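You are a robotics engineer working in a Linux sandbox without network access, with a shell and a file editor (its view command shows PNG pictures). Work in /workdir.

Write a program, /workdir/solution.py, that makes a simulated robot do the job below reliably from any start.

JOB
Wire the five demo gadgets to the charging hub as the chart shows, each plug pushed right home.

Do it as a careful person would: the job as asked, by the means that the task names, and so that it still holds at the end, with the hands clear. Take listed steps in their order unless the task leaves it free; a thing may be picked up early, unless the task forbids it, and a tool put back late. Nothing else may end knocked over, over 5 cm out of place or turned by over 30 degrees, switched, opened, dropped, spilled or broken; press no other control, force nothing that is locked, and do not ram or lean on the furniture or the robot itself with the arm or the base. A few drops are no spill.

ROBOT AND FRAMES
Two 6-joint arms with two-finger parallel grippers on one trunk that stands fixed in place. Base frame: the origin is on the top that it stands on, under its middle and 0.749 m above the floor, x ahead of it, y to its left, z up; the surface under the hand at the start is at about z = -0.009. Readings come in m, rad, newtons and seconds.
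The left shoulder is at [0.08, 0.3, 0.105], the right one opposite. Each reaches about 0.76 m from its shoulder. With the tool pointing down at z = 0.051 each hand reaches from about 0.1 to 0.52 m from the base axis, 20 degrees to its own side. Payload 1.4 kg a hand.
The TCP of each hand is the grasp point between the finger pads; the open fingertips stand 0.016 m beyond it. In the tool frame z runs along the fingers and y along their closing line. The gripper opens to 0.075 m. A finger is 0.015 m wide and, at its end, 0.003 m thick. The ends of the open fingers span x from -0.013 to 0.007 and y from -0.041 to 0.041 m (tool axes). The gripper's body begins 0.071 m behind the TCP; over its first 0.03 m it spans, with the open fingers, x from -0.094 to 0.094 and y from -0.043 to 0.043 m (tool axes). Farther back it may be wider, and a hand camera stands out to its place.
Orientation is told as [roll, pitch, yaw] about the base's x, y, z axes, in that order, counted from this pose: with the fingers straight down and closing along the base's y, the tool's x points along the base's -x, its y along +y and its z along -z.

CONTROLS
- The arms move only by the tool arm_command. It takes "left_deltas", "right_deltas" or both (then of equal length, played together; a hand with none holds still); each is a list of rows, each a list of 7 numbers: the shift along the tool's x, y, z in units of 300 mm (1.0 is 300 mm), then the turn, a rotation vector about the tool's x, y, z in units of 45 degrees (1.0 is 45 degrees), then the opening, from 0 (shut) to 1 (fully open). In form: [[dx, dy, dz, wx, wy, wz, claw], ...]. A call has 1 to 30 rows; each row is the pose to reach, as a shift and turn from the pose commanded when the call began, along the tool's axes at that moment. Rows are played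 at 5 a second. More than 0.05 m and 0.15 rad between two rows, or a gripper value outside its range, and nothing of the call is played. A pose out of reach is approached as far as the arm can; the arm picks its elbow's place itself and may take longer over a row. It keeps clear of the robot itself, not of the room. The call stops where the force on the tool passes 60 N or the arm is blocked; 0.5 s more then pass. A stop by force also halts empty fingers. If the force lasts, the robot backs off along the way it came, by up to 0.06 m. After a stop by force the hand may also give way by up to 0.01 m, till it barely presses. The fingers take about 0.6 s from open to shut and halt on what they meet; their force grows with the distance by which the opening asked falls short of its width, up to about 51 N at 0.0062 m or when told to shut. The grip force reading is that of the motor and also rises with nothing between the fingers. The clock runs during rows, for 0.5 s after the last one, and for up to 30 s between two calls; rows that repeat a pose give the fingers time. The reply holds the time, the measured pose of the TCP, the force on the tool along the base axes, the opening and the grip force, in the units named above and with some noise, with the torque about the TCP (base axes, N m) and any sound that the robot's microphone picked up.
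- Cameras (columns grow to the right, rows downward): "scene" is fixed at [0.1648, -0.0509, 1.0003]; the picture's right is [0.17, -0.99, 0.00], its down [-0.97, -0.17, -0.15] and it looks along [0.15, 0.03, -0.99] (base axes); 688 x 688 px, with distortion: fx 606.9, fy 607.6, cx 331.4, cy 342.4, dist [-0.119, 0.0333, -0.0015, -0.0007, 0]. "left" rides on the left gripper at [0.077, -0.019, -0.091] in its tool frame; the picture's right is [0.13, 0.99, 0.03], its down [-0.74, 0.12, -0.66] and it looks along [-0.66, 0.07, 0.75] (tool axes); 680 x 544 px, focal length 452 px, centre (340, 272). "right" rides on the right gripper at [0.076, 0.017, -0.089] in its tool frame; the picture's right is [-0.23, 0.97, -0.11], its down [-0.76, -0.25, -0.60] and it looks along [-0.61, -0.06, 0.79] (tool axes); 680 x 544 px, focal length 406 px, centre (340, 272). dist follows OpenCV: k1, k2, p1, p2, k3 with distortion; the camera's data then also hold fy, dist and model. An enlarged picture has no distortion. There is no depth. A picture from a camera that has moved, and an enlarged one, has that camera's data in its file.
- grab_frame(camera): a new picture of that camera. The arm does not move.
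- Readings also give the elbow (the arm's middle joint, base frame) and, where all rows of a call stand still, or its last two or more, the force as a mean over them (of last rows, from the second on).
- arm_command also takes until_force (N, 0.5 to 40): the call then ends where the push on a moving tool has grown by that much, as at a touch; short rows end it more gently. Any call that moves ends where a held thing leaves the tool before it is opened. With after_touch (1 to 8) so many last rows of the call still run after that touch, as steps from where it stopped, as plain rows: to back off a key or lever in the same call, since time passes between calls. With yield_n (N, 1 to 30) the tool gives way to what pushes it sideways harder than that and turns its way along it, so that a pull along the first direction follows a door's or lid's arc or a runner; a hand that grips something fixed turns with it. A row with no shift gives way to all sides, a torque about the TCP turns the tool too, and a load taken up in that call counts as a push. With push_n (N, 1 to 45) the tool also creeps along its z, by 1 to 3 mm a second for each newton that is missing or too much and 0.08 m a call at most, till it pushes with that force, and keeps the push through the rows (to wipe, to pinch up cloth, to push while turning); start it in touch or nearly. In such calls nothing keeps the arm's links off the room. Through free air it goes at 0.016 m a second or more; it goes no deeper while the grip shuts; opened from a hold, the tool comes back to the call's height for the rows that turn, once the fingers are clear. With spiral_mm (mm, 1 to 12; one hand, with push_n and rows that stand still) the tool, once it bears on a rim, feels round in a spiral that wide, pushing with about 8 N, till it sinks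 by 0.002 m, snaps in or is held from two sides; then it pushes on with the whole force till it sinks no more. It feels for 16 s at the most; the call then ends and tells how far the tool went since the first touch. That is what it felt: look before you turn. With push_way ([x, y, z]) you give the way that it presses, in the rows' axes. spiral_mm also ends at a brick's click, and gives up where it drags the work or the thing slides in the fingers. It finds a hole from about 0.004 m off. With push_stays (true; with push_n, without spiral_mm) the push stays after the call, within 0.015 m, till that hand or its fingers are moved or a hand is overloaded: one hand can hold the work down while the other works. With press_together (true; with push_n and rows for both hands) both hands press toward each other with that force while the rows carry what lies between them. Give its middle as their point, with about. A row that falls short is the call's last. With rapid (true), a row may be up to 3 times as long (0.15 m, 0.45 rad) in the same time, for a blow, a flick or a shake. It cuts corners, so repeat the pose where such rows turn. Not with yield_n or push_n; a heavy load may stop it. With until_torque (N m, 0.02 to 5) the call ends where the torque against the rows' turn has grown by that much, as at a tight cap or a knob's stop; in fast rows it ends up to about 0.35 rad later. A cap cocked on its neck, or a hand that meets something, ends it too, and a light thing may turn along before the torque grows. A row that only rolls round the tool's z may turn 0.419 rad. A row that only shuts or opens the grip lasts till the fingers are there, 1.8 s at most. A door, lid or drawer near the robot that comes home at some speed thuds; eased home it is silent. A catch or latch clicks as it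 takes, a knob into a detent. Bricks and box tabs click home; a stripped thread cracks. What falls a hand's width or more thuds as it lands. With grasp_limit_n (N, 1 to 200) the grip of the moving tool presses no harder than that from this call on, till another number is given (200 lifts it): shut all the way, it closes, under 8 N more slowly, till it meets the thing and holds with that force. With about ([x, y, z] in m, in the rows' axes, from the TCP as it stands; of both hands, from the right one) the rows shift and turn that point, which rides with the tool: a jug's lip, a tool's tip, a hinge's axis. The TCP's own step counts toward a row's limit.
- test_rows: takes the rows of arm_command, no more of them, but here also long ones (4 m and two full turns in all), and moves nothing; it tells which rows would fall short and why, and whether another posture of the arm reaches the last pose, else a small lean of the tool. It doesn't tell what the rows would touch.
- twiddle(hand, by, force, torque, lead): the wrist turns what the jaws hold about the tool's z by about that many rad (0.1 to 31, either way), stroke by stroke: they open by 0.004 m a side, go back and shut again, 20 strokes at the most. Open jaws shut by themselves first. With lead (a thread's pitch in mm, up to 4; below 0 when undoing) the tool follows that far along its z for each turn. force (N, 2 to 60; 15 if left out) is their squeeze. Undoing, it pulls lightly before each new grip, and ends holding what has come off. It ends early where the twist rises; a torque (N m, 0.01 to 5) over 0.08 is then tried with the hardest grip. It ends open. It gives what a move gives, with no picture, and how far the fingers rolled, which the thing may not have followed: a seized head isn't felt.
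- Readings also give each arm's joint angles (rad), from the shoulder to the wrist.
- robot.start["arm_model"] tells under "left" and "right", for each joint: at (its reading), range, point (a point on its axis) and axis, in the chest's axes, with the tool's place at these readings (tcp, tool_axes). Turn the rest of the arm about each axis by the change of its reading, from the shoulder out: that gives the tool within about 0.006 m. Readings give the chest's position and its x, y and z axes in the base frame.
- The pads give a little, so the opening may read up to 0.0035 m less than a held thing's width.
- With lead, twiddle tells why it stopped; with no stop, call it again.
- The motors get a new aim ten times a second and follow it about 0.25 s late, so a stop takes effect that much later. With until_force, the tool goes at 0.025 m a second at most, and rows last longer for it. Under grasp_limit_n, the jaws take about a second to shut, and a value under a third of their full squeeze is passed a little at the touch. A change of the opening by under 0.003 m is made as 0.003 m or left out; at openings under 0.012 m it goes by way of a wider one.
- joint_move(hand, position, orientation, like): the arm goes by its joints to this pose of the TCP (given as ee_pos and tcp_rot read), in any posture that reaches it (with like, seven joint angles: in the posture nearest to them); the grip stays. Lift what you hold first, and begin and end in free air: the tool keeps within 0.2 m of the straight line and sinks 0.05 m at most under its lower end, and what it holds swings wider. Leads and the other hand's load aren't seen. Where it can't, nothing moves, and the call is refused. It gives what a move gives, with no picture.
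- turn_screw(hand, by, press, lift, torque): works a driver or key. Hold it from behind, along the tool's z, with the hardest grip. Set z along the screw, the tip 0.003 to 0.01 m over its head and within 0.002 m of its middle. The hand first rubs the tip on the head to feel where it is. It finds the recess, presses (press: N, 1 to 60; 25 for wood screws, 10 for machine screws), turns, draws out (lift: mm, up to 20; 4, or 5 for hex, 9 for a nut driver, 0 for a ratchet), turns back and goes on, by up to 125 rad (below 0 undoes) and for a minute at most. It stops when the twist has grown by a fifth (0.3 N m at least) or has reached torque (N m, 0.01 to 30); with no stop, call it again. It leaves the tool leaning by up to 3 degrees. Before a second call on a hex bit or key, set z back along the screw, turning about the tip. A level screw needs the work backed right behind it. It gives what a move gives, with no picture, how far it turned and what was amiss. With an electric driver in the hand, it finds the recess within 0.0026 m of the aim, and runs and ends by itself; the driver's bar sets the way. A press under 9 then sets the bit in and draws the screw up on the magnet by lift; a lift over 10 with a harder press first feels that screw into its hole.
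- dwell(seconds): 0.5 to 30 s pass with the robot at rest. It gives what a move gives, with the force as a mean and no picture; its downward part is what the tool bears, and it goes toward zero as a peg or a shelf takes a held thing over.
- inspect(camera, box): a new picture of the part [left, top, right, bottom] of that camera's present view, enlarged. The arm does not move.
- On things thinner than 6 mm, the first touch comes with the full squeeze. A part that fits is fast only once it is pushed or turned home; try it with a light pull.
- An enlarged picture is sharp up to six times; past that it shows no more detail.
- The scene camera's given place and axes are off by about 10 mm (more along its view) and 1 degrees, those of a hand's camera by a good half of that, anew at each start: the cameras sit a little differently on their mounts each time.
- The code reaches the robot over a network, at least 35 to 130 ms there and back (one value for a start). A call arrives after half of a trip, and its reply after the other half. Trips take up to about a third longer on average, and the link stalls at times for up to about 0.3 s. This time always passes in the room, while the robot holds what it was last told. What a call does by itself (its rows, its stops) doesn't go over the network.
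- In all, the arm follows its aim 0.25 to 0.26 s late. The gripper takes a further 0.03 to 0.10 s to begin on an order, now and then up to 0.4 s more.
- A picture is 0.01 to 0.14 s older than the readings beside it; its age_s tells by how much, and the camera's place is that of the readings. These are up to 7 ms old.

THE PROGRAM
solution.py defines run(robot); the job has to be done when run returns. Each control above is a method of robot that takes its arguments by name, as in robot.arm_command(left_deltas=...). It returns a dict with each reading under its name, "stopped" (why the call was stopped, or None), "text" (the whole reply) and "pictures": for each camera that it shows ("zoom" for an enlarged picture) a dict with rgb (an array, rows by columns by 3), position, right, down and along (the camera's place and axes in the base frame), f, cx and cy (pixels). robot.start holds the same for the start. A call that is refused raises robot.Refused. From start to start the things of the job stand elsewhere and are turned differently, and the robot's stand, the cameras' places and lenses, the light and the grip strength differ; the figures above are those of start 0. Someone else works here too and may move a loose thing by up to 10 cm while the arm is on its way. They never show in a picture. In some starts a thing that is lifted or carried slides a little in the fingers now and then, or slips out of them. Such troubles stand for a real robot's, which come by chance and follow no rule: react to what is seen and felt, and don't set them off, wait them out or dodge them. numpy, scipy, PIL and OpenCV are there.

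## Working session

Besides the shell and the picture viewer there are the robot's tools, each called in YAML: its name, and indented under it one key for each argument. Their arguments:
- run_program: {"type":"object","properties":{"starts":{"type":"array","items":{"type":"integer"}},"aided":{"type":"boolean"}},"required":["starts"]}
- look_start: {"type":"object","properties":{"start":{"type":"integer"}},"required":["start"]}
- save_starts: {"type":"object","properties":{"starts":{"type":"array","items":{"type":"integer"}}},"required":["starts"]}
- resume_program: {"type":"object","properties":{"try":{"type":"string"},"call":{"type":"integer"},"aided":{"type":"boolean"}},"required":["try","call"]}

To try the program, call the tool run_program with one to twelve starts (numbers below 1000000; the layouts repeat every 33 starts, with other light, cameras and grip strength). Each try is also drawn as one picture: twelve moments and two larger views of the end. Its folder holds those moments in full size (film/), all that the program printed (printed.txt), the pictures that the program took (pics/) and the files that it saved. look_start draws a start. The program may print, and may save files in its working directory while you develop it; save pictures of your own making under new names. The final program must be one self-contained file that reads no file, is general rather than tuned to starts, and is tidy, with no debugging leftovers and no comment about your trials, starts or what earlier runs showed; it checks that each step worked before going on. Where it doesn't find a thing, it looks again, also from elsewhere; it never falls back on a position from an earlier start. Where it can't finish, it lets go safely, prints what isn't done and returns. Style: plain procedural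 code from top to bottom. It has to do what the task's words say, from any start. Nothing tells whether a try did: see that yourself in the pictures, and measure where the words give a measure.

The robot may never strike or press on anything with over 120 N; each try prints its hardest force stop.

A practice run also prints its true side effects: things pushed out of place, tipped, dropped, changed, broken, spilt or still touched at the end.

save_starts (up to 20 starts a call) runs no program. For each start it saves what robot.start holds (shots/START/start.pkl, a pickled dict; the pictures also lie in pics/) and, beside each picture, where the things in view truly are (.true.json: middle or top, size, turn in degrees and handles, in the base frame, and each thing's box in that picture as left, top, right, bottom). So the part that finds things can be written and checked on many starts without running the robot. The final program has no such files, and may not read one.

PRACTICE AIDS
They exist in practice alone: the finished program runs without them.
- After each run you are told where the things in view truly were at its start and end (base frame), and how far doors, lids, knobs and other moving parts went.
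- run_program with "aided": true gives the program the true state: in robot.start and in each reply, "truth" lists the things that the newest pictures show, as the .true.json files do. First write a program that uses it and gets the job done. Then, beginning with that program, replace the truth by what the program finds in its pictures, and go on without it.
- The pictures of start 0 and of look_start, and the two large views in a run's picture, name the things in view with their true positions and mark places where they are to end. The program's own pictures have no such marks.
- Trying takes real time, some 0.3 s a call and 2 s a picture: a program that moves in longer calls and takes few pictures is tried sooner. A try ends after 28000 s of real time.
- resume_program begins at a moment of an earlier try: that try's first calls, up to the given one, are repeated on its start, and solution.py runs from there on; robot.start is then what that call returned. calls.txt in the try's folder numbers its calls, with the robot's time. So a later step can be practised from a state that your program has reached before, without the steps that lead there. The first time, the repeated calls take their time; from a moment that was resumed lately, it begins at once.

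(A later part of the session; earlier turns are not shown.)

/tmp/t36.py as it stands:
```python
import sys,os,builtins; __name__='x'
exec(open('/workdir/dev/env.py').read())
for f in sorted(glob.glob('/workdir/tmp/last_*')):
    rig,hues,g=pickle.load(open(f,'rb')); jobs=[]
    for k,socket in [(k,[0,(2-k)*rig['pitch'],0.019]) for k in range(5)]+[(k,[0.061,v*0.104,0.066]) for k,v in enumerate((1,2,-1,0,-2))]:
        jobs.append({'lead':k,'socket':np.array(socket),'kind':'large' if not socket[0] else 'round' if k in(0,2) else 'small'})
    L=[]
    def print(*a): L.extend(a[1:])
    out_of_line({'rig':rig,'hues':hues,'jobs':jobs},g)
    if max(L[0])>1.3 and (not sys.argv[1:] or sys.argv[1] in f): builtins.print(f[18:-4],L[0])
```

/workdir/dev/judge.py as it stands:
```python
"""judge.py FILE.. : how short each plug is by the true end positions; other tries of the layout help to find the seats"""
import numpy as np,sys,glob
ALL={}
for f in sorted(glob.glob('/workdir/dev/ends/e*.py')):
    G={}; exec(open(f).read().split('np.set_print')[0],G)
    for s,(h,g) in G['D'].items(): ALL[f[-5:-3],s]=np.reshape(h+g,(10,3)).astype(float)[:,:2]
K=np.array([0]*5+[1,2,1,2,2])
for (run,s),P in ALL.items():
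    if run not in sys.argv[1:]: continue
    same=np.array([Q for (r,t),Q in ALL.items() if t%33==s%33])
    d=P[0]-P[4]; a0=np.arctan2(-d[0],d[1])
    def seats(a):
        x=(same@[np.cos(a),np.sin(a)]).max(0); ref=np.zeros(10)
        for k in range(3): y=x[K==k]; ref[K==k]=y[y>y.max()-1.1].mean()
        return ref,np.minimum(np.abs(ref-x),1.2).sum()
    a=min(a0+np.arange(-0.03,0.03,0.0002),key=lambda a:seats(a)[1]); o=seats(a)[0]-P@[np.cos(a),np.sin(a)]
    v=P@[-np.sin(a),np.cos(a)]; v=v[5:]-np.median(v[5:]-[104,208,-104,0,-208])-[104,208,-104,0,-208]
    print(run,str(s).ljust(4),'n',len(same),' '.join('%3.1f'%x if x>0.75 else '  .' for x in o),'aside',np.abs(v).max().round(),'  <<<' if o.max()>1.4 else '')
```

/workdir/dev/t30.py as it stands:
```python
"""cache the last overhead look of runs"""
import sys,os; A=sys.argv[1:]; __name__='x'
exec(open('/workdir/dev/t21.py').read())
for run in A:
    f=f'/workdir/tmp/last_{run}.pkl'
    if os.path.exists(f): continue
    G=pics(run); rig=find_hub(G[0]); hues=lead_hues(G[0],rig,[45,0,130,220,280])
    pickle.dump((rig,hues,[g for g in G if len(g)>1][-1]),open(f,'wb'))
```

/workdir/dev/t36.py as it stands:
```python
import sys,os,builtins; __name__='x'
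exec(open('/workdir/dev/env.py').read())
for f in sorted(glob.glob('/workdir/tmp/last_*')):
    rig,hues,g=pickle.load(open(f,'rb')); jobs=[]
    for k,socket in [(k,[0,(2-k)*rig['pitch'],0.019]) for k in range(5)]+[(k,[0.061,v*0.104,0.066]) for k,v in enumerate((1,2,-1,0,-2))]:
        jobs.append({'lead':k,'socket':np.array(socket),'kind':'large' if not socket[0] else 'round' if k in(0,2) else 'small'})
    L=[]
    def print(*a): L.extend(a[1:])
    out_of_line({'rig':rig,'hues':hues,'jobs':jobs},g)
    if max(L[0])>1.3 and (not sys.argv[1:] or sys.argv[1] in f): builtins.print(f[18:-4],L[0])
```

View /tmp/v1.png

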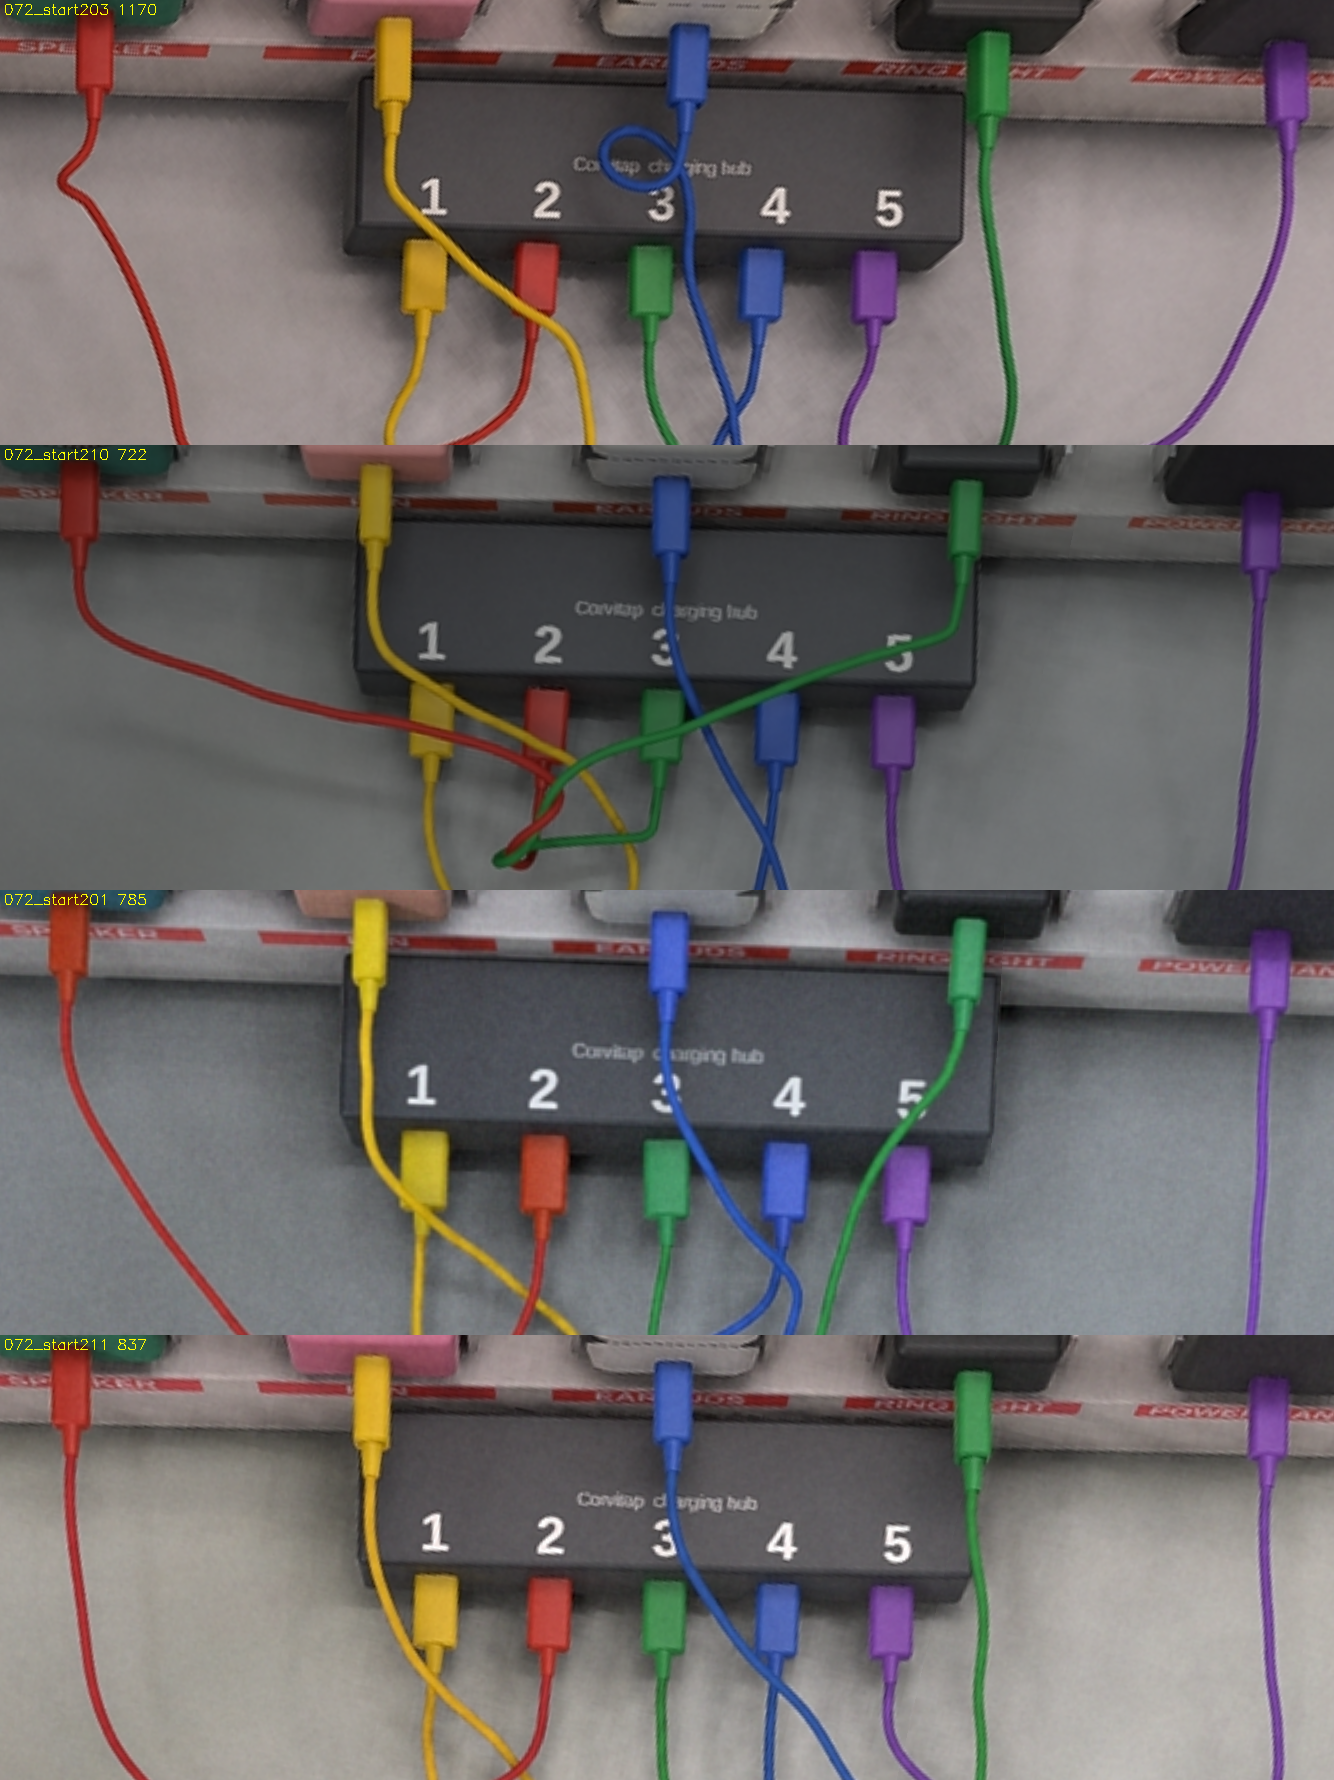

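View /tmp/v2.png

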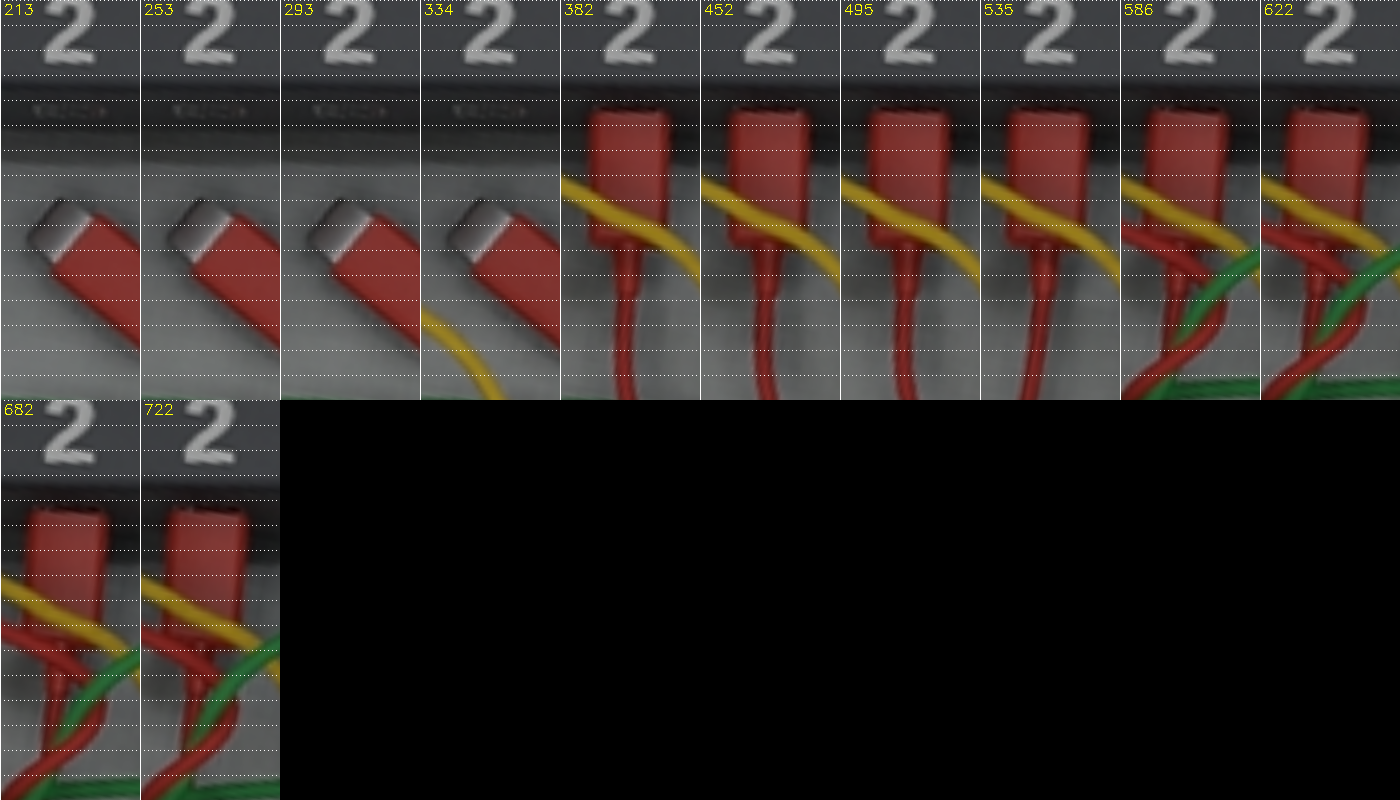

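run_program:
  starts: [212,213,214,215,216,217,218,219,220,221,222,223]

```text
start 212: the program ran to its end; ended at 998 s after 851 calls; force stops 0; side effects: none; picture: runs/073_start212/film.png
truly, at the start (base frame, m): yellow lead middle [0.298, 0.156, -0.004]; yellow large plug middle [0.243, 0.317, -0.002], turned 19.0 degrees; yellow round plug middle [0.353, -0.009, 0.0], turned -161.0 degrees; red lead middle [0.102, -0.005, -0.004]; red large plug middle [0.077, 0.151, -0.002], turned -17.0 degrees; red small plug middle [0.219, -0.097, -0.002], turned -93.0 degrees; green lead middle [0.335, -0.064, -0.003]; green large plug middle [0.317, 0.106, 0.0], turned 1.0 degrees; green round plug middle [0.367, -0.234, 0.0], turned -170.0 degrees; blue lead middle [0.277, 0.013, -0.003]; blue large plug middle [0.334, 0.163, -0.002], turned -34.0 degrees; blue small plug middle [0.313, -0.141, -0.002], turned -151.0 degrees; purple lead middle [0.196, 0.117, -0.004]; purple large plug middle [0.141, 0.262, -0.002], turned 43.0 degrees; purple small plug middle [0.22, -0.041, -0.002], turned -145.0 degrees; front cover middle [0.385, -0.428, 0.003], turned -63.0 degrees
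truly, at the end (base frame, m): yellow lead middle [0.313, 0.073, 0.019]; yellow large plug middle [0.345, 0.101, 0.012], turned -78.0 degrees; yellow round plug middle [0.397, 0.135, 0.061], turned -77.0 degrees; red lead middle [0.291, 0.155, 0.023]; red large plug middle [0.354, 0.061, 0.012], turned -78.0 degrees; red small plug middle [0.375, 0.237, 0.06], turned -77.0 degrees; green lead middle [0.327, -0.06, 0.02]; green large plug middle [0.363, 0.02, 0.012], turned -76.0 degrees; green round plug middle [0.442, -0.068, 0.061], turned -77.0 degrees; blue lead middle [0.319, -0.019, 0.024]; blue large plug middle [0.372, -0.019, 0.012], turned -78.0 degrees; blue small plug middle [0.421, 0.033, 0.059], turned -76.0 degrees; purple lead middle [0.345, -0.146, 0.026]; purple large plug middle [0.381, -0.06, 0.012], turned -77.0 degrees; purple small plug middle [0.467, -0.169, 0.06], turned -77.0 degrees; front cover middle [0.385, -0.428, 0.003], turned -63.0 degrees

start 213: the program ran to its end; ended at 856 s after 682 calls; force stops 0; side effects: none; picture: runs/073_start213/film.png
truly, at the start (base frame, m): yellow lead middle [0.313, -0.006, -0.001]; yellow large plug middle [0.294, 0.156, 0.001], turned 10.0 degrees; yellow round plug middle [0.28, -0.17, 0.002], turned 163.0 degrees; red lead middle [0.145, 0.01, -0.001]; red large plug middle [0.227, 0.12, 0.001], turned -88.0 degrees; red small plug middle [0.163, -0.152, 0.001], turned -164.0 degrees; green lead middle [0.319, -0.083, 0.001]; green large plug middle [0.387, 0.071, 0.001], turned -31.0 degrees; green round plug middle [0.313, -0.248, 0.002], turned -168.0 degrees; blue lead middle [0.234, -0.108, -0.001]; blue large plug middle [0.288, 0.047, 0.001], turned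 -26.0 degrees; blue small plug middle [0.267, -0.258, 0.001], turned -154.0 degrees; purple lead middle [0.359, -0.118, -0.001]; purple large plug middle [0.405, 0.042, 0.001], turned -7.0 degrees; purple small plug middle [0.36, -0.265, 0.001], turned -142.0 degrees; camera module middle [0.346, -0.48, 0.011], turned -100.0 degrees
truly, at the end (base frame, m): yellow lead middle [0.366, 0.002, 0.022]; yellow large plug middle [0.402, 0.029, 0.016], turned -100.0 degrees; yellow round plug middle [0.468, 0.035, 0.062], turned -99.0 degrees; red lead middle [0.367, 0.098, 0.033]; red large plug middle [0.394, -0.012, 0.016], turned -103.0 degrees; red small plug middle [0.483, 0.138, 0.064], turned -99.0 degrees; green lead middle [0.328, -0.119, 0.019]; green large plug middle [0.388, -0.056, 0.016], turned -100.0 degrees; green round plug middle [0.433, -0.17, 0.062], turned -99.0 degrees; blue lead middle [0.334, -0.09, 0.023]; blue large plug middle [0.38, -0.098, 0.016], turned -100.0 degrees; blue small plug middle [0.448, -0.066, 0.062], turned -100.0 degrees; purple lead middle [0.324, -0.178, 0.028]; purple large plug middle [0.373, -0.141, 0.016], turned -100.0 degrees; purple small plug middle [0.412, -0.272, 0.062], turned -99.0 degrees; front cover middle [0.219, -0.482, 0.006], turned -128.0 degrees

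start 214: the program ran to its end; ended at 1417 s after 1201 calls; force stops 0; side effects: none; picture: runs/073_start214/film.png
truly, at the start (base frame, m): yellow lead middle [0.367, 0.111, -0.005]; yellow large plug middle [0.347, 0.27, -0.003], turned -8.0 degrees; yellow round plug middle [0.374, -0.058, -0.002], turned -180.0 degrees; red lead middle [0.193, -0.068, -0.006]; red large plug middle [0.214, 0.087, -0.004], turned -27.0 degrees; red small plug middle [0.261, -0.216, -0.004], turned -149.0 degrees; green lead middle [0.302, -0.134, -0.006]; green large plug middle [0.333, 0.031, -0.004], turned -12.0 degrees; green round plug middle [0.348, -0.274, -0.002], turned -112.0 degrees; blue lead middle [0.381, -0.018, -0.005]; blue large plug middle [0.359, 0.15, -0.004], turned 11.0 degrees; blue small plug middle [0.391, -0.189, -0.004], turned -178.0 degrees; purple lead middle [0.27, 0.123, -0.006]; purple large plug middle [0.247, 0.287, -0.004], turned -12.0 degrees; purple small plug middle [0.274, -0.034, -0.004], turned 142.0 degrees; camera module middle [0.469, -0.441, 0.007], turned -83.0 degrees
truly, at the end (base frame, m): yellow lead middle [0.328, 0.065, 0.02]; yellow large plug middle [0.376, 0.058, 0.011], turned -83.0 degrees; yellow round plug middle [0.432, 0.088, 0.058], turned -84.0 degrees; red lead middle [0.319, 0.107, 0.026]; red large plug middle [0.381, 0.018, 0.011], turned -83.0 degrees; red small plug middle [0.418, 0.19, 0.058], turned -83.0 degrees; green lead middle [0.358, -0.098, 0.026]; green large plug middle [0.386, -0.024, 0.011], turned -82.0 degrees; green round plug middle [0.459, -0.119, 0.058], turned -83.0 degrees; blue lead middle [0.342, -0.04, 0.027]; blue large plug middle [0.391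, -0.065, 0.011], turned -81.0 degrees; blue small plug middle [0.444, -0.016, 0.058], turned 98.0 degrees; purple lead middle [0.355, -0.193, 0.02]; purple large plug middle [0.397, -0.105, 0.011], turned -82.0 degrees; purple small plug middle [0.471, -0.223, 0.058], turned -81.0 degrees; chassis middle [0.35, -0.581, 0.003], turned -88.0 degrees

start 215: the program ran to its end; ended at 748 s after 596 calls; force stops 0; side effects: none; picture: runs/073_start215/film.png
truly, at the start (base frame, m): yellow lead middle [0.261, 0.015, 0.002]; yellow large plug middle [0.341, 0.167, 0.002], turned -27.0 degrees; yellow round plug middle [0.175, -0.133, 0.004], turned 149.0 degrees; red lead middle [0.145, 0.063, 0.0]; red large plug middle [0.208, 0.202, 0.002], turned -49.0 degrees; red small plug middle [0.187, -0.08, 0.002], turned -170.0 degrees; green lead middle [0.297, -0.14, 0.0]; green large plug middle [0.33, 0.029, 0.002], turned -12.0 degrees; green round plug middle [0.26, -0.306, 0.003], turned 165.0 degrees; blue lead middle [0.225, -0.053, 0.002]; blue large plug middle [0.256, 0.11, 0.002], turned -22.0 degrees; blue small plug middle [0.263, -0.211, 0.002], turned -165.0 degrees; purple lead middle [0.294, 0.029, 0.001]; purple large plug middle [0.268, 0.18, 0.002], turned 54.0 degrees; purple small plug middle [0.349, -0.115, 0.003], turned -162.0 degrees; camera module middle [0.316, -0.458, 0.012], turned -101.0 degrees
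truly, at the end (base frame, m): yellow lead middle [0.339, 0.034, 0.019]; yellow large plug middle [0.38, 0.049, 0.017], turned -101.0 degrees; yellow round plug middle [0.447, 0.055, 0.063], turned -100.0 degrees; red lead middle [0.342, 0.097, 0.056]; red large plug middle [0.372, 0.007, 0.018], turned -101.0 degrees; red small plug middle [0.462, 0.158, 0.064], turned -101.0 degrees; green lead middle [0.308, -0.103, 0.028]; green large plug middle [0.364, -0.035, 0.018], turned -101.0 degrees; green round plug middle [0.409, -0.149, 0.063], turned -48.0 degrees; blue lead middle [0.308, -0.075, 0.035]; blue large plug middle [0.357, -0.077, 0.017], turned -101.0 degrees; blue small plug middle [0.424, -0.046, 0.064], turned -100.0 degrees; purple lead middle [0.288, -0.183, 0.023]; purple large plug middle [0.349, -0.119, 0.018], turned -100.0 degrees; purple small plug middle [0.386, -0.25, 0.064], turned -101.0 degrees; front cover middle [0.222, -0.46, 0.008], turned -87.0 degrees

start 216: the program ran to its end; ended at 980 s after 815 calls; force stops 0; side effects: none; picture: runs/073_start216/film.png
truly, at the start (base frame, m): yellow lead middle [0.318, 0.07, 0.002]; yellow large plug middle [0.286, 0.239, 0.004], turned 11.0 degrees; yellow round plug middle [0.338, -0.1, 0.005], turned -178.0 degrees; red lead middle [0.166, 0.025, 0.002]; red large plug middle [0.127, 0.19, 0.004], turned 19.0 degrees; red small plug middle [0.153, -0.141, 0.004], turned 162.0 degrees; green lead middle [0.309, -0.095, 0.005]; green large plug middle [0.364, 0.062, 0.005], turned -3.0 degrees; green round plug middle [0.288, -0.245, 0.005], turned -138.0 degrees; blue lead middle [0.366, -0.156, 0.002]; blue large plug middle [0.352, 0.016, 0.004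], turned 1.0 degrees; blue small plug middle [0.392, -0.324, 0.004], turned -170.0 degrees; purple lead middle [0.206, 0.086, 0.002]; purple large plug middle [0.25, 0.246, 0.004], turned -23.0 degrees; purple small plug middle [0.249, -0.065, 0.004], turned -141.0 degrees; camera module middle [0.365, -0.43, 0.015], turned -93.0 degrees
truly, at the end (base frame, m): yellow lead middle [0.308, 0.072, 0.036]; yellow large plug middle [0.359, 0.085, 0.02], turned -94.0 degrees; yellow round plug middle [0.425, 0.097, 0.065], turned -93.0 degrees; red lead middle [0.314, 0.14, 0.033]; red large plug middle [0.357, 0.041, 0.02], turned -93.0 degrees; red small plug middle [0.427, 0.201, 0.066], turned -92.0 degrees; green lead middle [0.304, -0.056, 0.023]; green large plug middle [0.355, -0.003, 0.019], turned -94.0 degrees; green round plug middle [0.414, -0.111, 0.065], turned -93.0 degrees; blue lead middle [0.309, -0.052, 0.026]; blue large plug middle [0.353, -0.047, 0.02], turned -93.0 degrees; blue small plug middle [0.416, -0.007, 0.065], turned -92.0 degrees; purple lead middle [0.295, -0.163, 0.027]; purple large plug middle [0.35, -0.091, 0.02], turned -93.0 degrees; purple small plug middle [0.406, -0.215, 0.066], turned -93.0 degrees; chassis middle [0.222, -0.536, 0.011], turned -91.0 degrees

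start 217: the program ran to its end; ended at 969 s after 771 calls; force stops 0; side effects: none; picture: runs/073_start217/film.png
truly, at the start (base frame, m): yellow lead middle [0.316, 0.169, -0.007]; yellow large plug middle [0.36, 0.329, -0.005], turned -38.0 degrees; yellow round plug middle [0.271, 0.003, -0.004], turned 162.0 degrees; red lead middle [0.126, 0.104, -0.007]; red large plug middle [0.182, 0.262, -0.005], turned -22.0 degrees; red small plug middle [0.147, -0.049, -0.005], turned -144.0 degrees; green lead middle [0.328, 0.053, -0.006]; green large plug middle [0.406, 0.204, -0.005], turned -16.0 degrees; green round plug middle [0.275, -0.109, -0.004], turned 165.0 degrees; blue lead middle [0.212, 0.002, -0.007]; blue large plug middle [0.23, 0.169, -0.005], turned -11.0 degrees; blue small plug middle [0.253, -0.156, -0.005], turned -152.0 degrees; purple lead middle [0.364, 0.159, -0.007]; purple large plug middle [0.402, 0.327, -0.005], turned -13.0 degrees; purple small plug middle [0.326, -0.007, -0.005], turned 167.0 degrees; camera module middle [0.319, -0.387, 0.005], turned -100.0 degrees
truly, at the end (base frame, m): yellow lead middle [0.351, 0.085, 0.023]; yellow large plug middle [0.377, 0.122, 0.01], turned -101.0 degrees; yellow round plug middle [0.441, 0.128, 0.057], turned -100.0 degrees; red lead middle [0.342, 0.188, 0.027]; red large plug middle [0.369, 0.08, 0.01], turned -101.0 degrees; red small plug middle [0.458, 0.231, 0.057], turned -99.0 degrees; green lead middle [0.298, -0.016, 0.018]; green large plug middle [0.362, 0.037, 0.01], turned -100.0 degrees; green round plug middle [0.405, -0.076, 0.056], turned -100.0 degrees; blue lead middle [0.302, 0.004, 0.036]; blue large plug middle [0.354, -0.005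, 0.01], turned -101.0 degrees; blue small plug middle [0.422, 0.026, 0.057], turned -100.0 degrees; purple lead middle [0.281, -0.108, 0.021]; purple large plug middle [0.347, -0.048, 0.01], turned 80.0 degrees; purple small plug middle [0.386, -0.178, 0.056], turned 80.0 degrees; chassis middle [0.166, -0.486, 0.001], turned -104.0 degrees

start 218: the program ran to its end; ended at 888 s after 736 calls; force stops 0; side effects: none; picture: runs/073_start218/film.png
truly, at the start (base frame, m): yellow lead middle [0.295, 0.061, -0.004]; yellow large plug middle [0.275, 0.231, -0.003], turned 7.0 degrees; yellow round plug middle [0.313, -0.11, -0.001], turned -176.0 degrees; red lead middle [0.226, -0.143, -0.004]; red large plug middle [0.154, 0.013, -0.003], turned 25.0 degrees; red small plug middle [0.297, -0.298, -0.003], turned -155.0 degrees; green lead middle [0.327, -0.005, -0.004]; green large plug middle [0.33, 0.166, -0.003], turned -2.0 degrees; green round plug middle [0.32, -0.177, -0.001], turned 173.0 degrees; blue lead middle [0.212, -0.02, -0.002]; blue large plug middle [0.218, 0.15, -0.003], turned 0.0 degrees; blue small plug middle [0.216, -0.19, -0.003], turned -173.0 degrees; purple lead middle [0.225, 0.054, -0.001]; purple large plug middle [0.246, 0.213, -0.001], turned -13.0 degrees; purple small plug middle [0.277, -0.079, -0.001], turned -153.0 degrees; camera module middle [0.394, -0.415, 0.008], turned -87.0 degrees
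truly, at the end (base frame, m): yellow lead middle [0.3, 0.061, 0.019]; yellow large plug middle [0.336, 0.092, 0.012], turned -86.0 degrees; yellow round plug middle [0.395, 0.115, 0.059], turned -86.0 degrees; red lead middle [0.283, 0.144, 0.035]; red large plug middle [0.338, 0.05, 0.012], turned -88.0 degrees; red small plug middle [0.389, 0.219, 0.06], turned -86.0 degrees; green lead middle [0.305, -0.088, 0.015]; green large plug middle [0.341, 0.008, 0.012], turned -87.0 degrees; green round plug middle [0.406, -0.093, 0.059], turned -87.0 degrees; blue lead middle [0.307, -0.038, 0.028]; blue large plug middle [0.343, -0.033, 0.013], turned -89.0 degrees; blue small plug middle [0.4, 0.011, 0.059], turned -87.0 degrees; purple lead middle [0.316, -0.14, 0.031]; purple large plug middle [0.345, -0.076, 0.012], turned 93.0 degrees; purple small plug middle [0.412, -0.196, 0.059], turned 94.0 degrees; front cover middle [0.264, -0.448, 0.003], turned -52.0 degrees

start 219: the program ran to its end; ended at 881 s after 776 calls; force stops 0; side effects: none; picture: runs/073_start219/film.png
truly, at the start (base frame, m): yellow lead middle [0.342, 0.121, 0.001]; yellow large plug middle [0.335, 0.292, 0.002], turned 2.0 degrees; yellow round plug middle [0.349, -0.053, 0.004], turned -177.0 degrees; red lead middle [0.335, -0.104, 0.002]; red large plug middle [0.361, 0.061, 0.003], turned -12.0 degrees; red small plug middle [0.385, -0.243, 0.003], turned -125.0 degrees; green lead middle [0.329, 0.03, 0.002]; green large plug middle [0.326, 0.201, 0.002], turned 0.0 degrees; green round plug middle [0.34, -0.144, 0.004], turned -173.0 degrees; blue lead middle [0.271, -0.188, 0.001]; blue large plug middle [0.285, -0.02, 0.002], turned -10.0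 degrees; blue small plug middle [0.309, -0.348, 0.003], turned -156.0 degrees; purple lead middle [0.22, -0.107, 0.001]; purple large plug middle [0.178, 0.034, 0.002], turned 49.0 degrees; purple small plug middle [0.155, -0.256, 0.003], turned 147.0 degrees; camera module middle [0.414, -0.446, 0.013], turned -88.0 degrees
truly, at the end (base frame, m): yellow lead middle [0.332, 0.035, 0.018]; yellow large plug middle [0.364, 0.064, 0.018], turned -88.0 degrees; yellow round plug middle [0.423, 0.083, 0.065], turned -88.0 degrees; red lead middle [0.33, 0.128, 0.028]; red large plug middle [0.366, 0.021, 0.018], turned -88.0 degrees; red small plug middle [0.421, 0.187, 0.065], turned -88.0 degrees; green lead middle [0.315, -0.088, 0.025]; green large plug middle [0.368, -0.023, 0.018], turned -89.0 degrees; green round plug middle [0.431, -0.125, 0.066], turned -152.0 degrees; blue lead middle [0.323, -0.076, 0.033]; blue large plug middle [0.369, -0.066, 0.018], turned -88.0 degrees; blue small plug middle [0.429, -0.021, 0.064], turned -87.0 degrees; purple lead middle [0.322, -0.188, 0.026]; purple large plug middle [0.371, -0.109, 0.018], turned -88.0 degrees; purple small plug middle [0.436, -0.228, 0.064], turned -88.0 degrees; front cover middle [0.282, -0.49, 0.008], turned -84.0 degrees

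start 220: the program ran to its end; ended at 908 s after 736 calls; force stops 0; side effects: none; picture: runs/073_start220/film.png
truly, at the start (base frame, m): yellow lead middle [0.303, 0.138, -0.006]; yellow large plug middle [0.355, 0.301, -0.004], turned -18.0 degrees; yellow round plug middle [0.25, -0.028, -0.002], turned 162.0 degrees; red lead middle [0.112, 0.034, -0.006]; red large plug middle [0.16, 0.185, -0.004], turned -29.0 degrees; red small plug middle [0.122, -0.124, -0.004], turned 174.0 degrees; green lead middle [0.304, 0.083, -0.005]; green large plug middle [0.285, 0.25, -0.004], turned 5.0 degrees; green round plug middle [0.328, -0.083, -0.002], turned 177.0 degrees; blue lead middle [0.211, -0.09, -0.006]; blue large plug middle [0.24, 0.079, -0.004], turned -10.0 degrees; blue small plug middle [0.182, -0.258, -0.004], turned 170.0 degrees; purple lead middle [0.19, 0.028, -0.006]; purple large plug middle [0.237, 0.191, -0.004], turned -22.0 degrees; purple small plug middle [0.186, -0.139, -0.004], turned -173.0 degrees; camera module middle [0.31, -0.428, 0.006], turned -98.0 degrees
truly, at the end (base frame, m): yellow lead middle [0.291, 0.079, 0.036]; yellow large plug middle [0.349, 0.081, 0.011], turned -99.0 degrees; yellow round plug middle [0.41, 0.092, 0.059], turned -97.0 degrees; red lead middle [0.306, 0.133, 0.034]; red large plug middle [0.343, 0.039, 0.011], turned -98.0 degrees; red small plug middle [0.425, 0.195, 0.059], turned -97.0 degrees; green lead middle [0.277, -0.073, 0.018]; green large plug middle [0.338, -0.003, 0.011], turned -98.0 degrees; green round plug middle [0.382, -0.114, 0.059], turned -97.0 degrees; blue lead middle [0.28, -0.042, 0.031]; blue large plug middle [0.332, -0.045, 0.011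], turned -98.0 degrees; blue small plug middle [0.397, -0.012, 0.058], turned -95.0 degrees; purple lead middle [0.263, -0.158, 0.023]; purple large plug middle [0.326, -0.087, 0.012], turned -98.0 degrees; purple small plug middle [0.369, -0.218, 0.057], turned -96.0 degrees; chassis middle [0.178, -0.536, 0.002], turned -98.0 degrees

start 221: the program ran to its end; ended at 870 s after 701 calls; force stops 0; side effects: none; picture: runs/073_start221/film.png
truly, at the start (base frame, m): yellow lead middle [0.248, 0.102, -0.001]; yellow large plug middle [0.308, 0.257, 0.001], turned -39.0 degrees; yellow round plug middle [0.258, -0.055, 0.003], turned -143.0 degrees; red lead middle [0.205, -0.013, 0.0]; red large plug middle [0.183, 0.157, 0.001], turned 7.0 degrees; red small plug middle [0.218, -0.183, 0.001], turned -177.0 degrees; green lead middle [0.314, -0.054, -0.001]; green large plug middle [0.336, 0.112, 0.001], turned -19.0 degrees; green round plug middle [0.347, -0.22, 0.003], turned -160.0 degrees; blue lead middle [0.162, 0.032, 0.001]; blue large plug middle [0.255, 0.172, 0.001], turned -38.0 degrees; blue small plug middle [0.141, -0.126, 0.001], turned -166.0 degrees; purple lead middle [0.198, 0.076, -0.001]; purple large plug middle [0.228, 0.244, 0.001], turned -7.0 degrees; purple small plug middle [0.164, -0.091, 0.001], turned 171.0 degrees; camera module middle [0.389, -0.405, 0.012], turned -88.0 degrees
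truly, at the end (base frame, m): yellow lead middle [0.315, 0.071, 0.019]; yellow large plug middle [0.343, 0.105, 0.016], turned -86.0 degrees; yellow round plug middle [0.406, 0.125, 0.062], turned -88.0 degrees; red lead middle [0.292, 0.157, 0.038]; red large plug middle [0.345, 0.063, 0.017], turned -89.0 degrees; red small plug middle [0.401, 0.228, 0.063], turned -87.0 degrees; green lead middle [0.3, -0.047, 0.022]; green large plug middle [0.346, 0.02, 0.016], turned -89.0 degrees; green round plug middle [0.412, -0.083, 0.063], turned -88.0 degrees; blue lead middle [0.308, -0.028, 0.027]; blue large plug middle [0.347, -0.024, 0.016], turned -89.0 degrees; blue small plug middle [0.407, 0.021, 0.063], turned -88.0 degrees; purple lead middle [0.297, -0.144, 0.031]; purple large plug middle [0.348, -0.067, 0.017], turned -88.0 degrees; purple small plug middle [0.413, -0.187, 0.063], turned -88.0 degrees; chassis middle [0.272, -0.55, 0.008], turned -85.0 degrees

start 222: the program ran to its end; ended at 910 s after 714 calls; force stops 0; side effects: none; picture: runs/073_start222/film.png
truly, at the start (base frame, m): yellow lead middle [0.222, 0.049, -0.007]; yellow large plug middle [0.268, 0.208, -0.005], turned -20.0 degrees; yellow round plug middle [0.206, -0.113, -0.004], turned 165.0 degrees; red lead middle [0.121, 0.014, -0.007]; red large plug middle [0.194, 0.148, -0.005], turned -47.0 degrees; red small plug middle [0.173, -0.121, -0.005], turned -133.0 degrees; green lead middle [0.345, -0.004, -0.006]; green large plug middle [0.427, 0.145, -0.005], turned -29.0 degrees; green round plug middle [0.272, -0.159, -0.003], turned 157.0 degrees; blue lead middle [0.292, -0.105, -0.006]; blue large plug middle [0.366, 0.048, -0.002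], turned -24.0 degrees; blue small plug middle [0.213, -0.256, -0.005], turned 153.0 degrees; purple lead middle [0.361, 0.054, -0.006]; purple large plug middle [0.374, 0.224, -0.005], turned -5.0 degrees; purple small plug middle [0.345, -0.116, -0.005], turned 172.0 degrees; camera module middle [0.309, -0.436, 0.005], turned -102.0 degrees
truly, at the end (base frame, m): yellow lead middle [0.345, 0.047, 0.022]; yellow large plug middle [0.383, 0.066, 0.009], turned -102.0 degrees; yellow round plug middle [0.447, 0.076, 0.056], turned -102.0 degrees; red lead middle [0.35, 0.135, 0.025]; red large plug middle [0.375, 0.026, 0.009], turned -102.0 degrees; red small plug middle [0.466, 0.178, 0.057], turned -102.0 degrees; green lead middle [0.335, -0.054, 0.017]; green large plug middle [0.367, -0.014, 0.01], turned -103.0 degrees; green round plug middle [0.405, -0.128, 0.056], turned 78.0 degrees; blue lead middle [0.328, -0.039, 0.022]; blue large plug middle [0.358, -0.054, 0.009], turned -101.0 degrees; blue small plug middle [0.424, -0.026, 0.057], turned 80.0 degrees; purple lead middle [0.336, -0.119, 0.018]; purple large plug middle [0.35, -0.094, 0.009], turned -101.0 degrees; purple small plug middle [0.382, -0.229, 0.056], turned -103.0 degrees; chassis middle [0.147, -0.545, 0.002], turned -105.0 degrees

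start 223: the program ran to its end; ended at 1112 s after 936 calls; force stops 0; side effects: none; picture: runs/073_start223/film.png
truly, at the start (base frame, m): yellow lead middle [0.335, 0.101, -0.004]; yellow large plug middle [0.385, 0.264, -0.003], turned -17.0 degrees; yellow round plug middle [0.285, -0.065, -0.001], turned 163.0 degrees; red lead middle [0.179, 0.084, -0.005]; red large plug middle [0.12, 0.241, -0.003], turned 18.0 degrees; red small plug middle [0.187, -0.081, -0.003], turned 164.0 degrees; green lead middle [0.355, 0.035, -0.002]; green large plug middle [0.341, 0.201, -0.002], turned 12.0 degrees; green round plug middle [0.357, -0.122, 0.0], turned -134.0 degrees; blue lead middle [0.241, 0.051, -0.005]; blue large plug middle [0.247, 0.221, -0.003], turned -3.0 degrees; blue small plug middle [0.236, -0.117, -0.003], turned 166.0 degrees; purple lead middle [0.363, 0.138, 0.004]; purple large plug middle [0.354, 0.307, -0.003], turned -2.0 degrees; purple small plug middle [0.393, -0.026, 0.032], turned -167.0 degrees; camera module middle [0.303, -0.389, 0.008], turned -104.0 degrees
truly, at the end (base frame, m): yellow lead middle [0.354, 0.099, 0.014]; yellow large plug middle [0.4, 0.109, 0.011], turned -105.0 degrees; yellow round plug middle [0.461, 0.116, 0.06], turned -104.0 degrees; red lead middle [0.366, 0.177, 0.033]; red large plug middle [0.39, 0.069, 0.012], turned -105.0 degrees; red small plug middle [0.488, 0.216, 0.06], turned -103.0 degrees; green lead middle [0.325, -0.012, 0.011]; green large plug middle [0.38, 0.03, 0.011], turned -105.0 degrees; green round plug middle [0.41, -0.086, 0.06], turned -103.0 degrees; blue lead middle [0.322, -0.005, 0.027]; blue large plug middle [0.37, -0.009, 0.011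], turned -105.0 degrees; blue small plug middle [0.437, 0.015, 0.059], turned -103.0 degrees; purple lead middle [0.289, -0.112, 0.021]; purple large plug middle [0.359, -0.049, 0.012], turned -104.0 degrees; purple small plug middle [0.385, -0.186, 0.059], turned -104.0 degrees; chassis middle [0.157, -0.496, 0.004], turned -88.0 degrees
```

```bash
cd /workdir && cat > dev/ends/e73.py <<'EOF'
D={212:([345,101,12,354,61,12,363,20,12,372,-19,12,381,-60,12],[397,135,61,375,237,60,442,-68,61,421,33,59,467,-169,60]),
213:([402,29,16,394,-12,16,388,-56,16,380,-98,16,373,-141,16],[468,35,62,483,138,64,433,-170,62,448,-66,62,412,-272,62]),
214:([376,58,11,381,18,11,386,-24,11,391,-65,11,397,-105,11],[432,88,58,418,190,58,459,-119,58,444,-16,58,471,-223,58]),
215:([380,49,17,372,7,18,364,-35,18,357,-77,17,349,-119,18],[447,55,63,462,158,64,409,-149,63,424,-46,64,386,-250,64]),
216:([359,85,20,357,41,20,355,-3,19,353,-47,20,350,-91,20],[425,97,65,427,201,66,414,-111,65,416,-7,65,406,-215,66]),
217:([377,122,10,369,80,10,362,37,10,354,-5,10,347,-48,10],[441,128,57,458,231,57,405,-76,56,422,26,57,386,-178,56]),
218:([336,92,12,338,50,12,341,8,12,343,-33,13,345,-76,12],[395,115,59,389,219,60,406,-93,59,400,11,59,412,-196,59]),
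219:([364,64,18,366,21,18,368,-23,18,369,-66,18,371,-109,18],[423,83,65,421,187,65,431,-125,66,429,-21,64,436,-228,64]),
220:([349,81,11,343,39,11,338,-3,11,332,-45,11,326,-87,12],[410,92,59,425,195,59,382,-114,59,397,-12,58,369,-218,57]),
221:([343,105,16,345,63,17,346,20,16,347,-24,16,348,-67,17],[406,125,62,401,228,63,412,-83,63,407,21,63,413,-187,63]),
222:([383,66,9,375,26,9,367,-14,10,358,-54,9,350,-94,9],[447,76,56,466,178,57,405,-128,56,424,-26,57,382,-229,56]),
223:([400,109,11,390,69,12,380,30,11,370,-9,11,359,-49,12],[461,116,60,488,216,60,410,-86,60,437,15,59,385,-186,59])}
EOF
python3 dev/judge.py 73; for d in runs/073_*; do echo "== $d: $(cat $d/printed.txt | head -5)"; done; timeout 500 python3 dev/t24.py $(ls runs | grep ^073_)
```

```text
73 212  n 2   .   .   .   .   .   .   .   .   .   . aside 1.0 
73 213  n 3   . 1.2   .   .   .   .   .   .   .   . aside 1.0 
73 214  n 2   .   .   .   .   .   .   .   .   .   . aside 1.0 
73 215  n 1   .   .   .   .   .   .   .   .   .   . aside 0.0 
73 216  n 2   .   .   .   .   .   .   .   .   .   . aside 0.0 
73 217  n 2   .   .   .   .   .   .   .   .   .   . aside 1.0 
73 218  n 3   .   .   .   .   . 0.8   . 1.2   .   . aside 1.0 
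73 219  n 2   .   .   .   .   .   .   .   .   .   . aside 1.0 
73 220  n 2   .   .   .   .   .   .   .   .   .   . aside 1.0 
73 221  n 1   .   .   .   .   .   .   .   .   .   . aside 1.0 
73 222  n 2   .   .   . 0.8   .   .   .   .   .   . aside 0.0 
73 223  n 3   .   .   .   . 1.1   .   .   .   .   . aside 1.0 
== runs/073_start212: 
== runs/073_start213: 
== runs/073_start214: 
== runs/073_start215: 
== runs/073_start216: 
== runs/073_start217: 
== runs/073_start218: 
== runs/073_start219: 
== runs/073_start220: 
== runs/073_start221: 
== runs/073_start222: 
== runs/073_start223: 
073_212 0.0 0.0 0.4 0.0 0.0 0.0 0.0 0.0 0.0 0.0
073_213 0.0 0.0 0.0 0.0 0.0 0.0 0.0 0.0 0.0 0.4
073_214 0.2 0.0 0.2 0.2 0.2 1.0 0.0 0.0 0.2 0.0
073_215 0.0 0.0 0.0 0.0 0.0 0.0 0.0 0.0 0.0 0.0
073_216 0.0 0.0 0.0 0.0 0.0 0.0 0.0 0.2 0.2 0.0
073_217 0.2 0.0 0.0 0.0 0.0 0.0 0.0 0.0 0.0 0.0
073_218 0.0 0.0 0.0 0.2 0.0 0.2 0.0 0.6(0.8) 0.0 0.0
073_219 0.2 0.0 0.0 0.0 0.0 0.2 0.0 0.0 0.0 0.2
073_220 0.0 0.0 0.0 0.0 0.0 0.0 0.0 0.2 0.4 0.6
073_221 0.2 0.0 0.2 0.2 0.0 0.2 0.0 0.0 0.0 0.2
073_222 0.2 0.8 0.0 0.2 0.0 0.0 0.0 0.0 0.0 0.2
073_223 0.2 0.0 0.0 0.0 0.0 0.2 0.0 0.2 0.2 0.0
```

```bash
cd /workdir && timeout 550 python3 dev/t30.py $(ls runs | grep ^073_) >/tmp/t30.txt 2>&1; python3 dev/t36.py 073; ls runs/073_start214; sed -n 100,110p runs/073_start214/calls.txt | cut -c1-200
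```

```text
073_start214 [-0.3, 0.0, 0.5, 0.0, -0.0, 1.8, 0.6, 0.0, 0.0, 0.0]
calls.txt
film
film.png
pics
printed.txt
solution.py
100 111.9 s grab_frame
101 112.0 s inspect
102 112.1 s inspect
103 114.7 s arm_command
104 117.0 s arm_command
105 119.4 s arm_command
106 119.4 s inspect
107 121.8 s arm_command
108 124.3 s arm_command
109 128.6 s arm_command
110 130.2 s arm_command
```

```bash
cd /workdir; grep -h -E "^ *(D=\{)?(16|49|82|115|148):" dev/ends/*.py
```

```text
82:([376,58,11,381,17,11,386,-23,11,391,-64,11,396,-105,10],[433,87,58,418,190,58,459,-119,58,444,-17,58,471,-222,58]),
```

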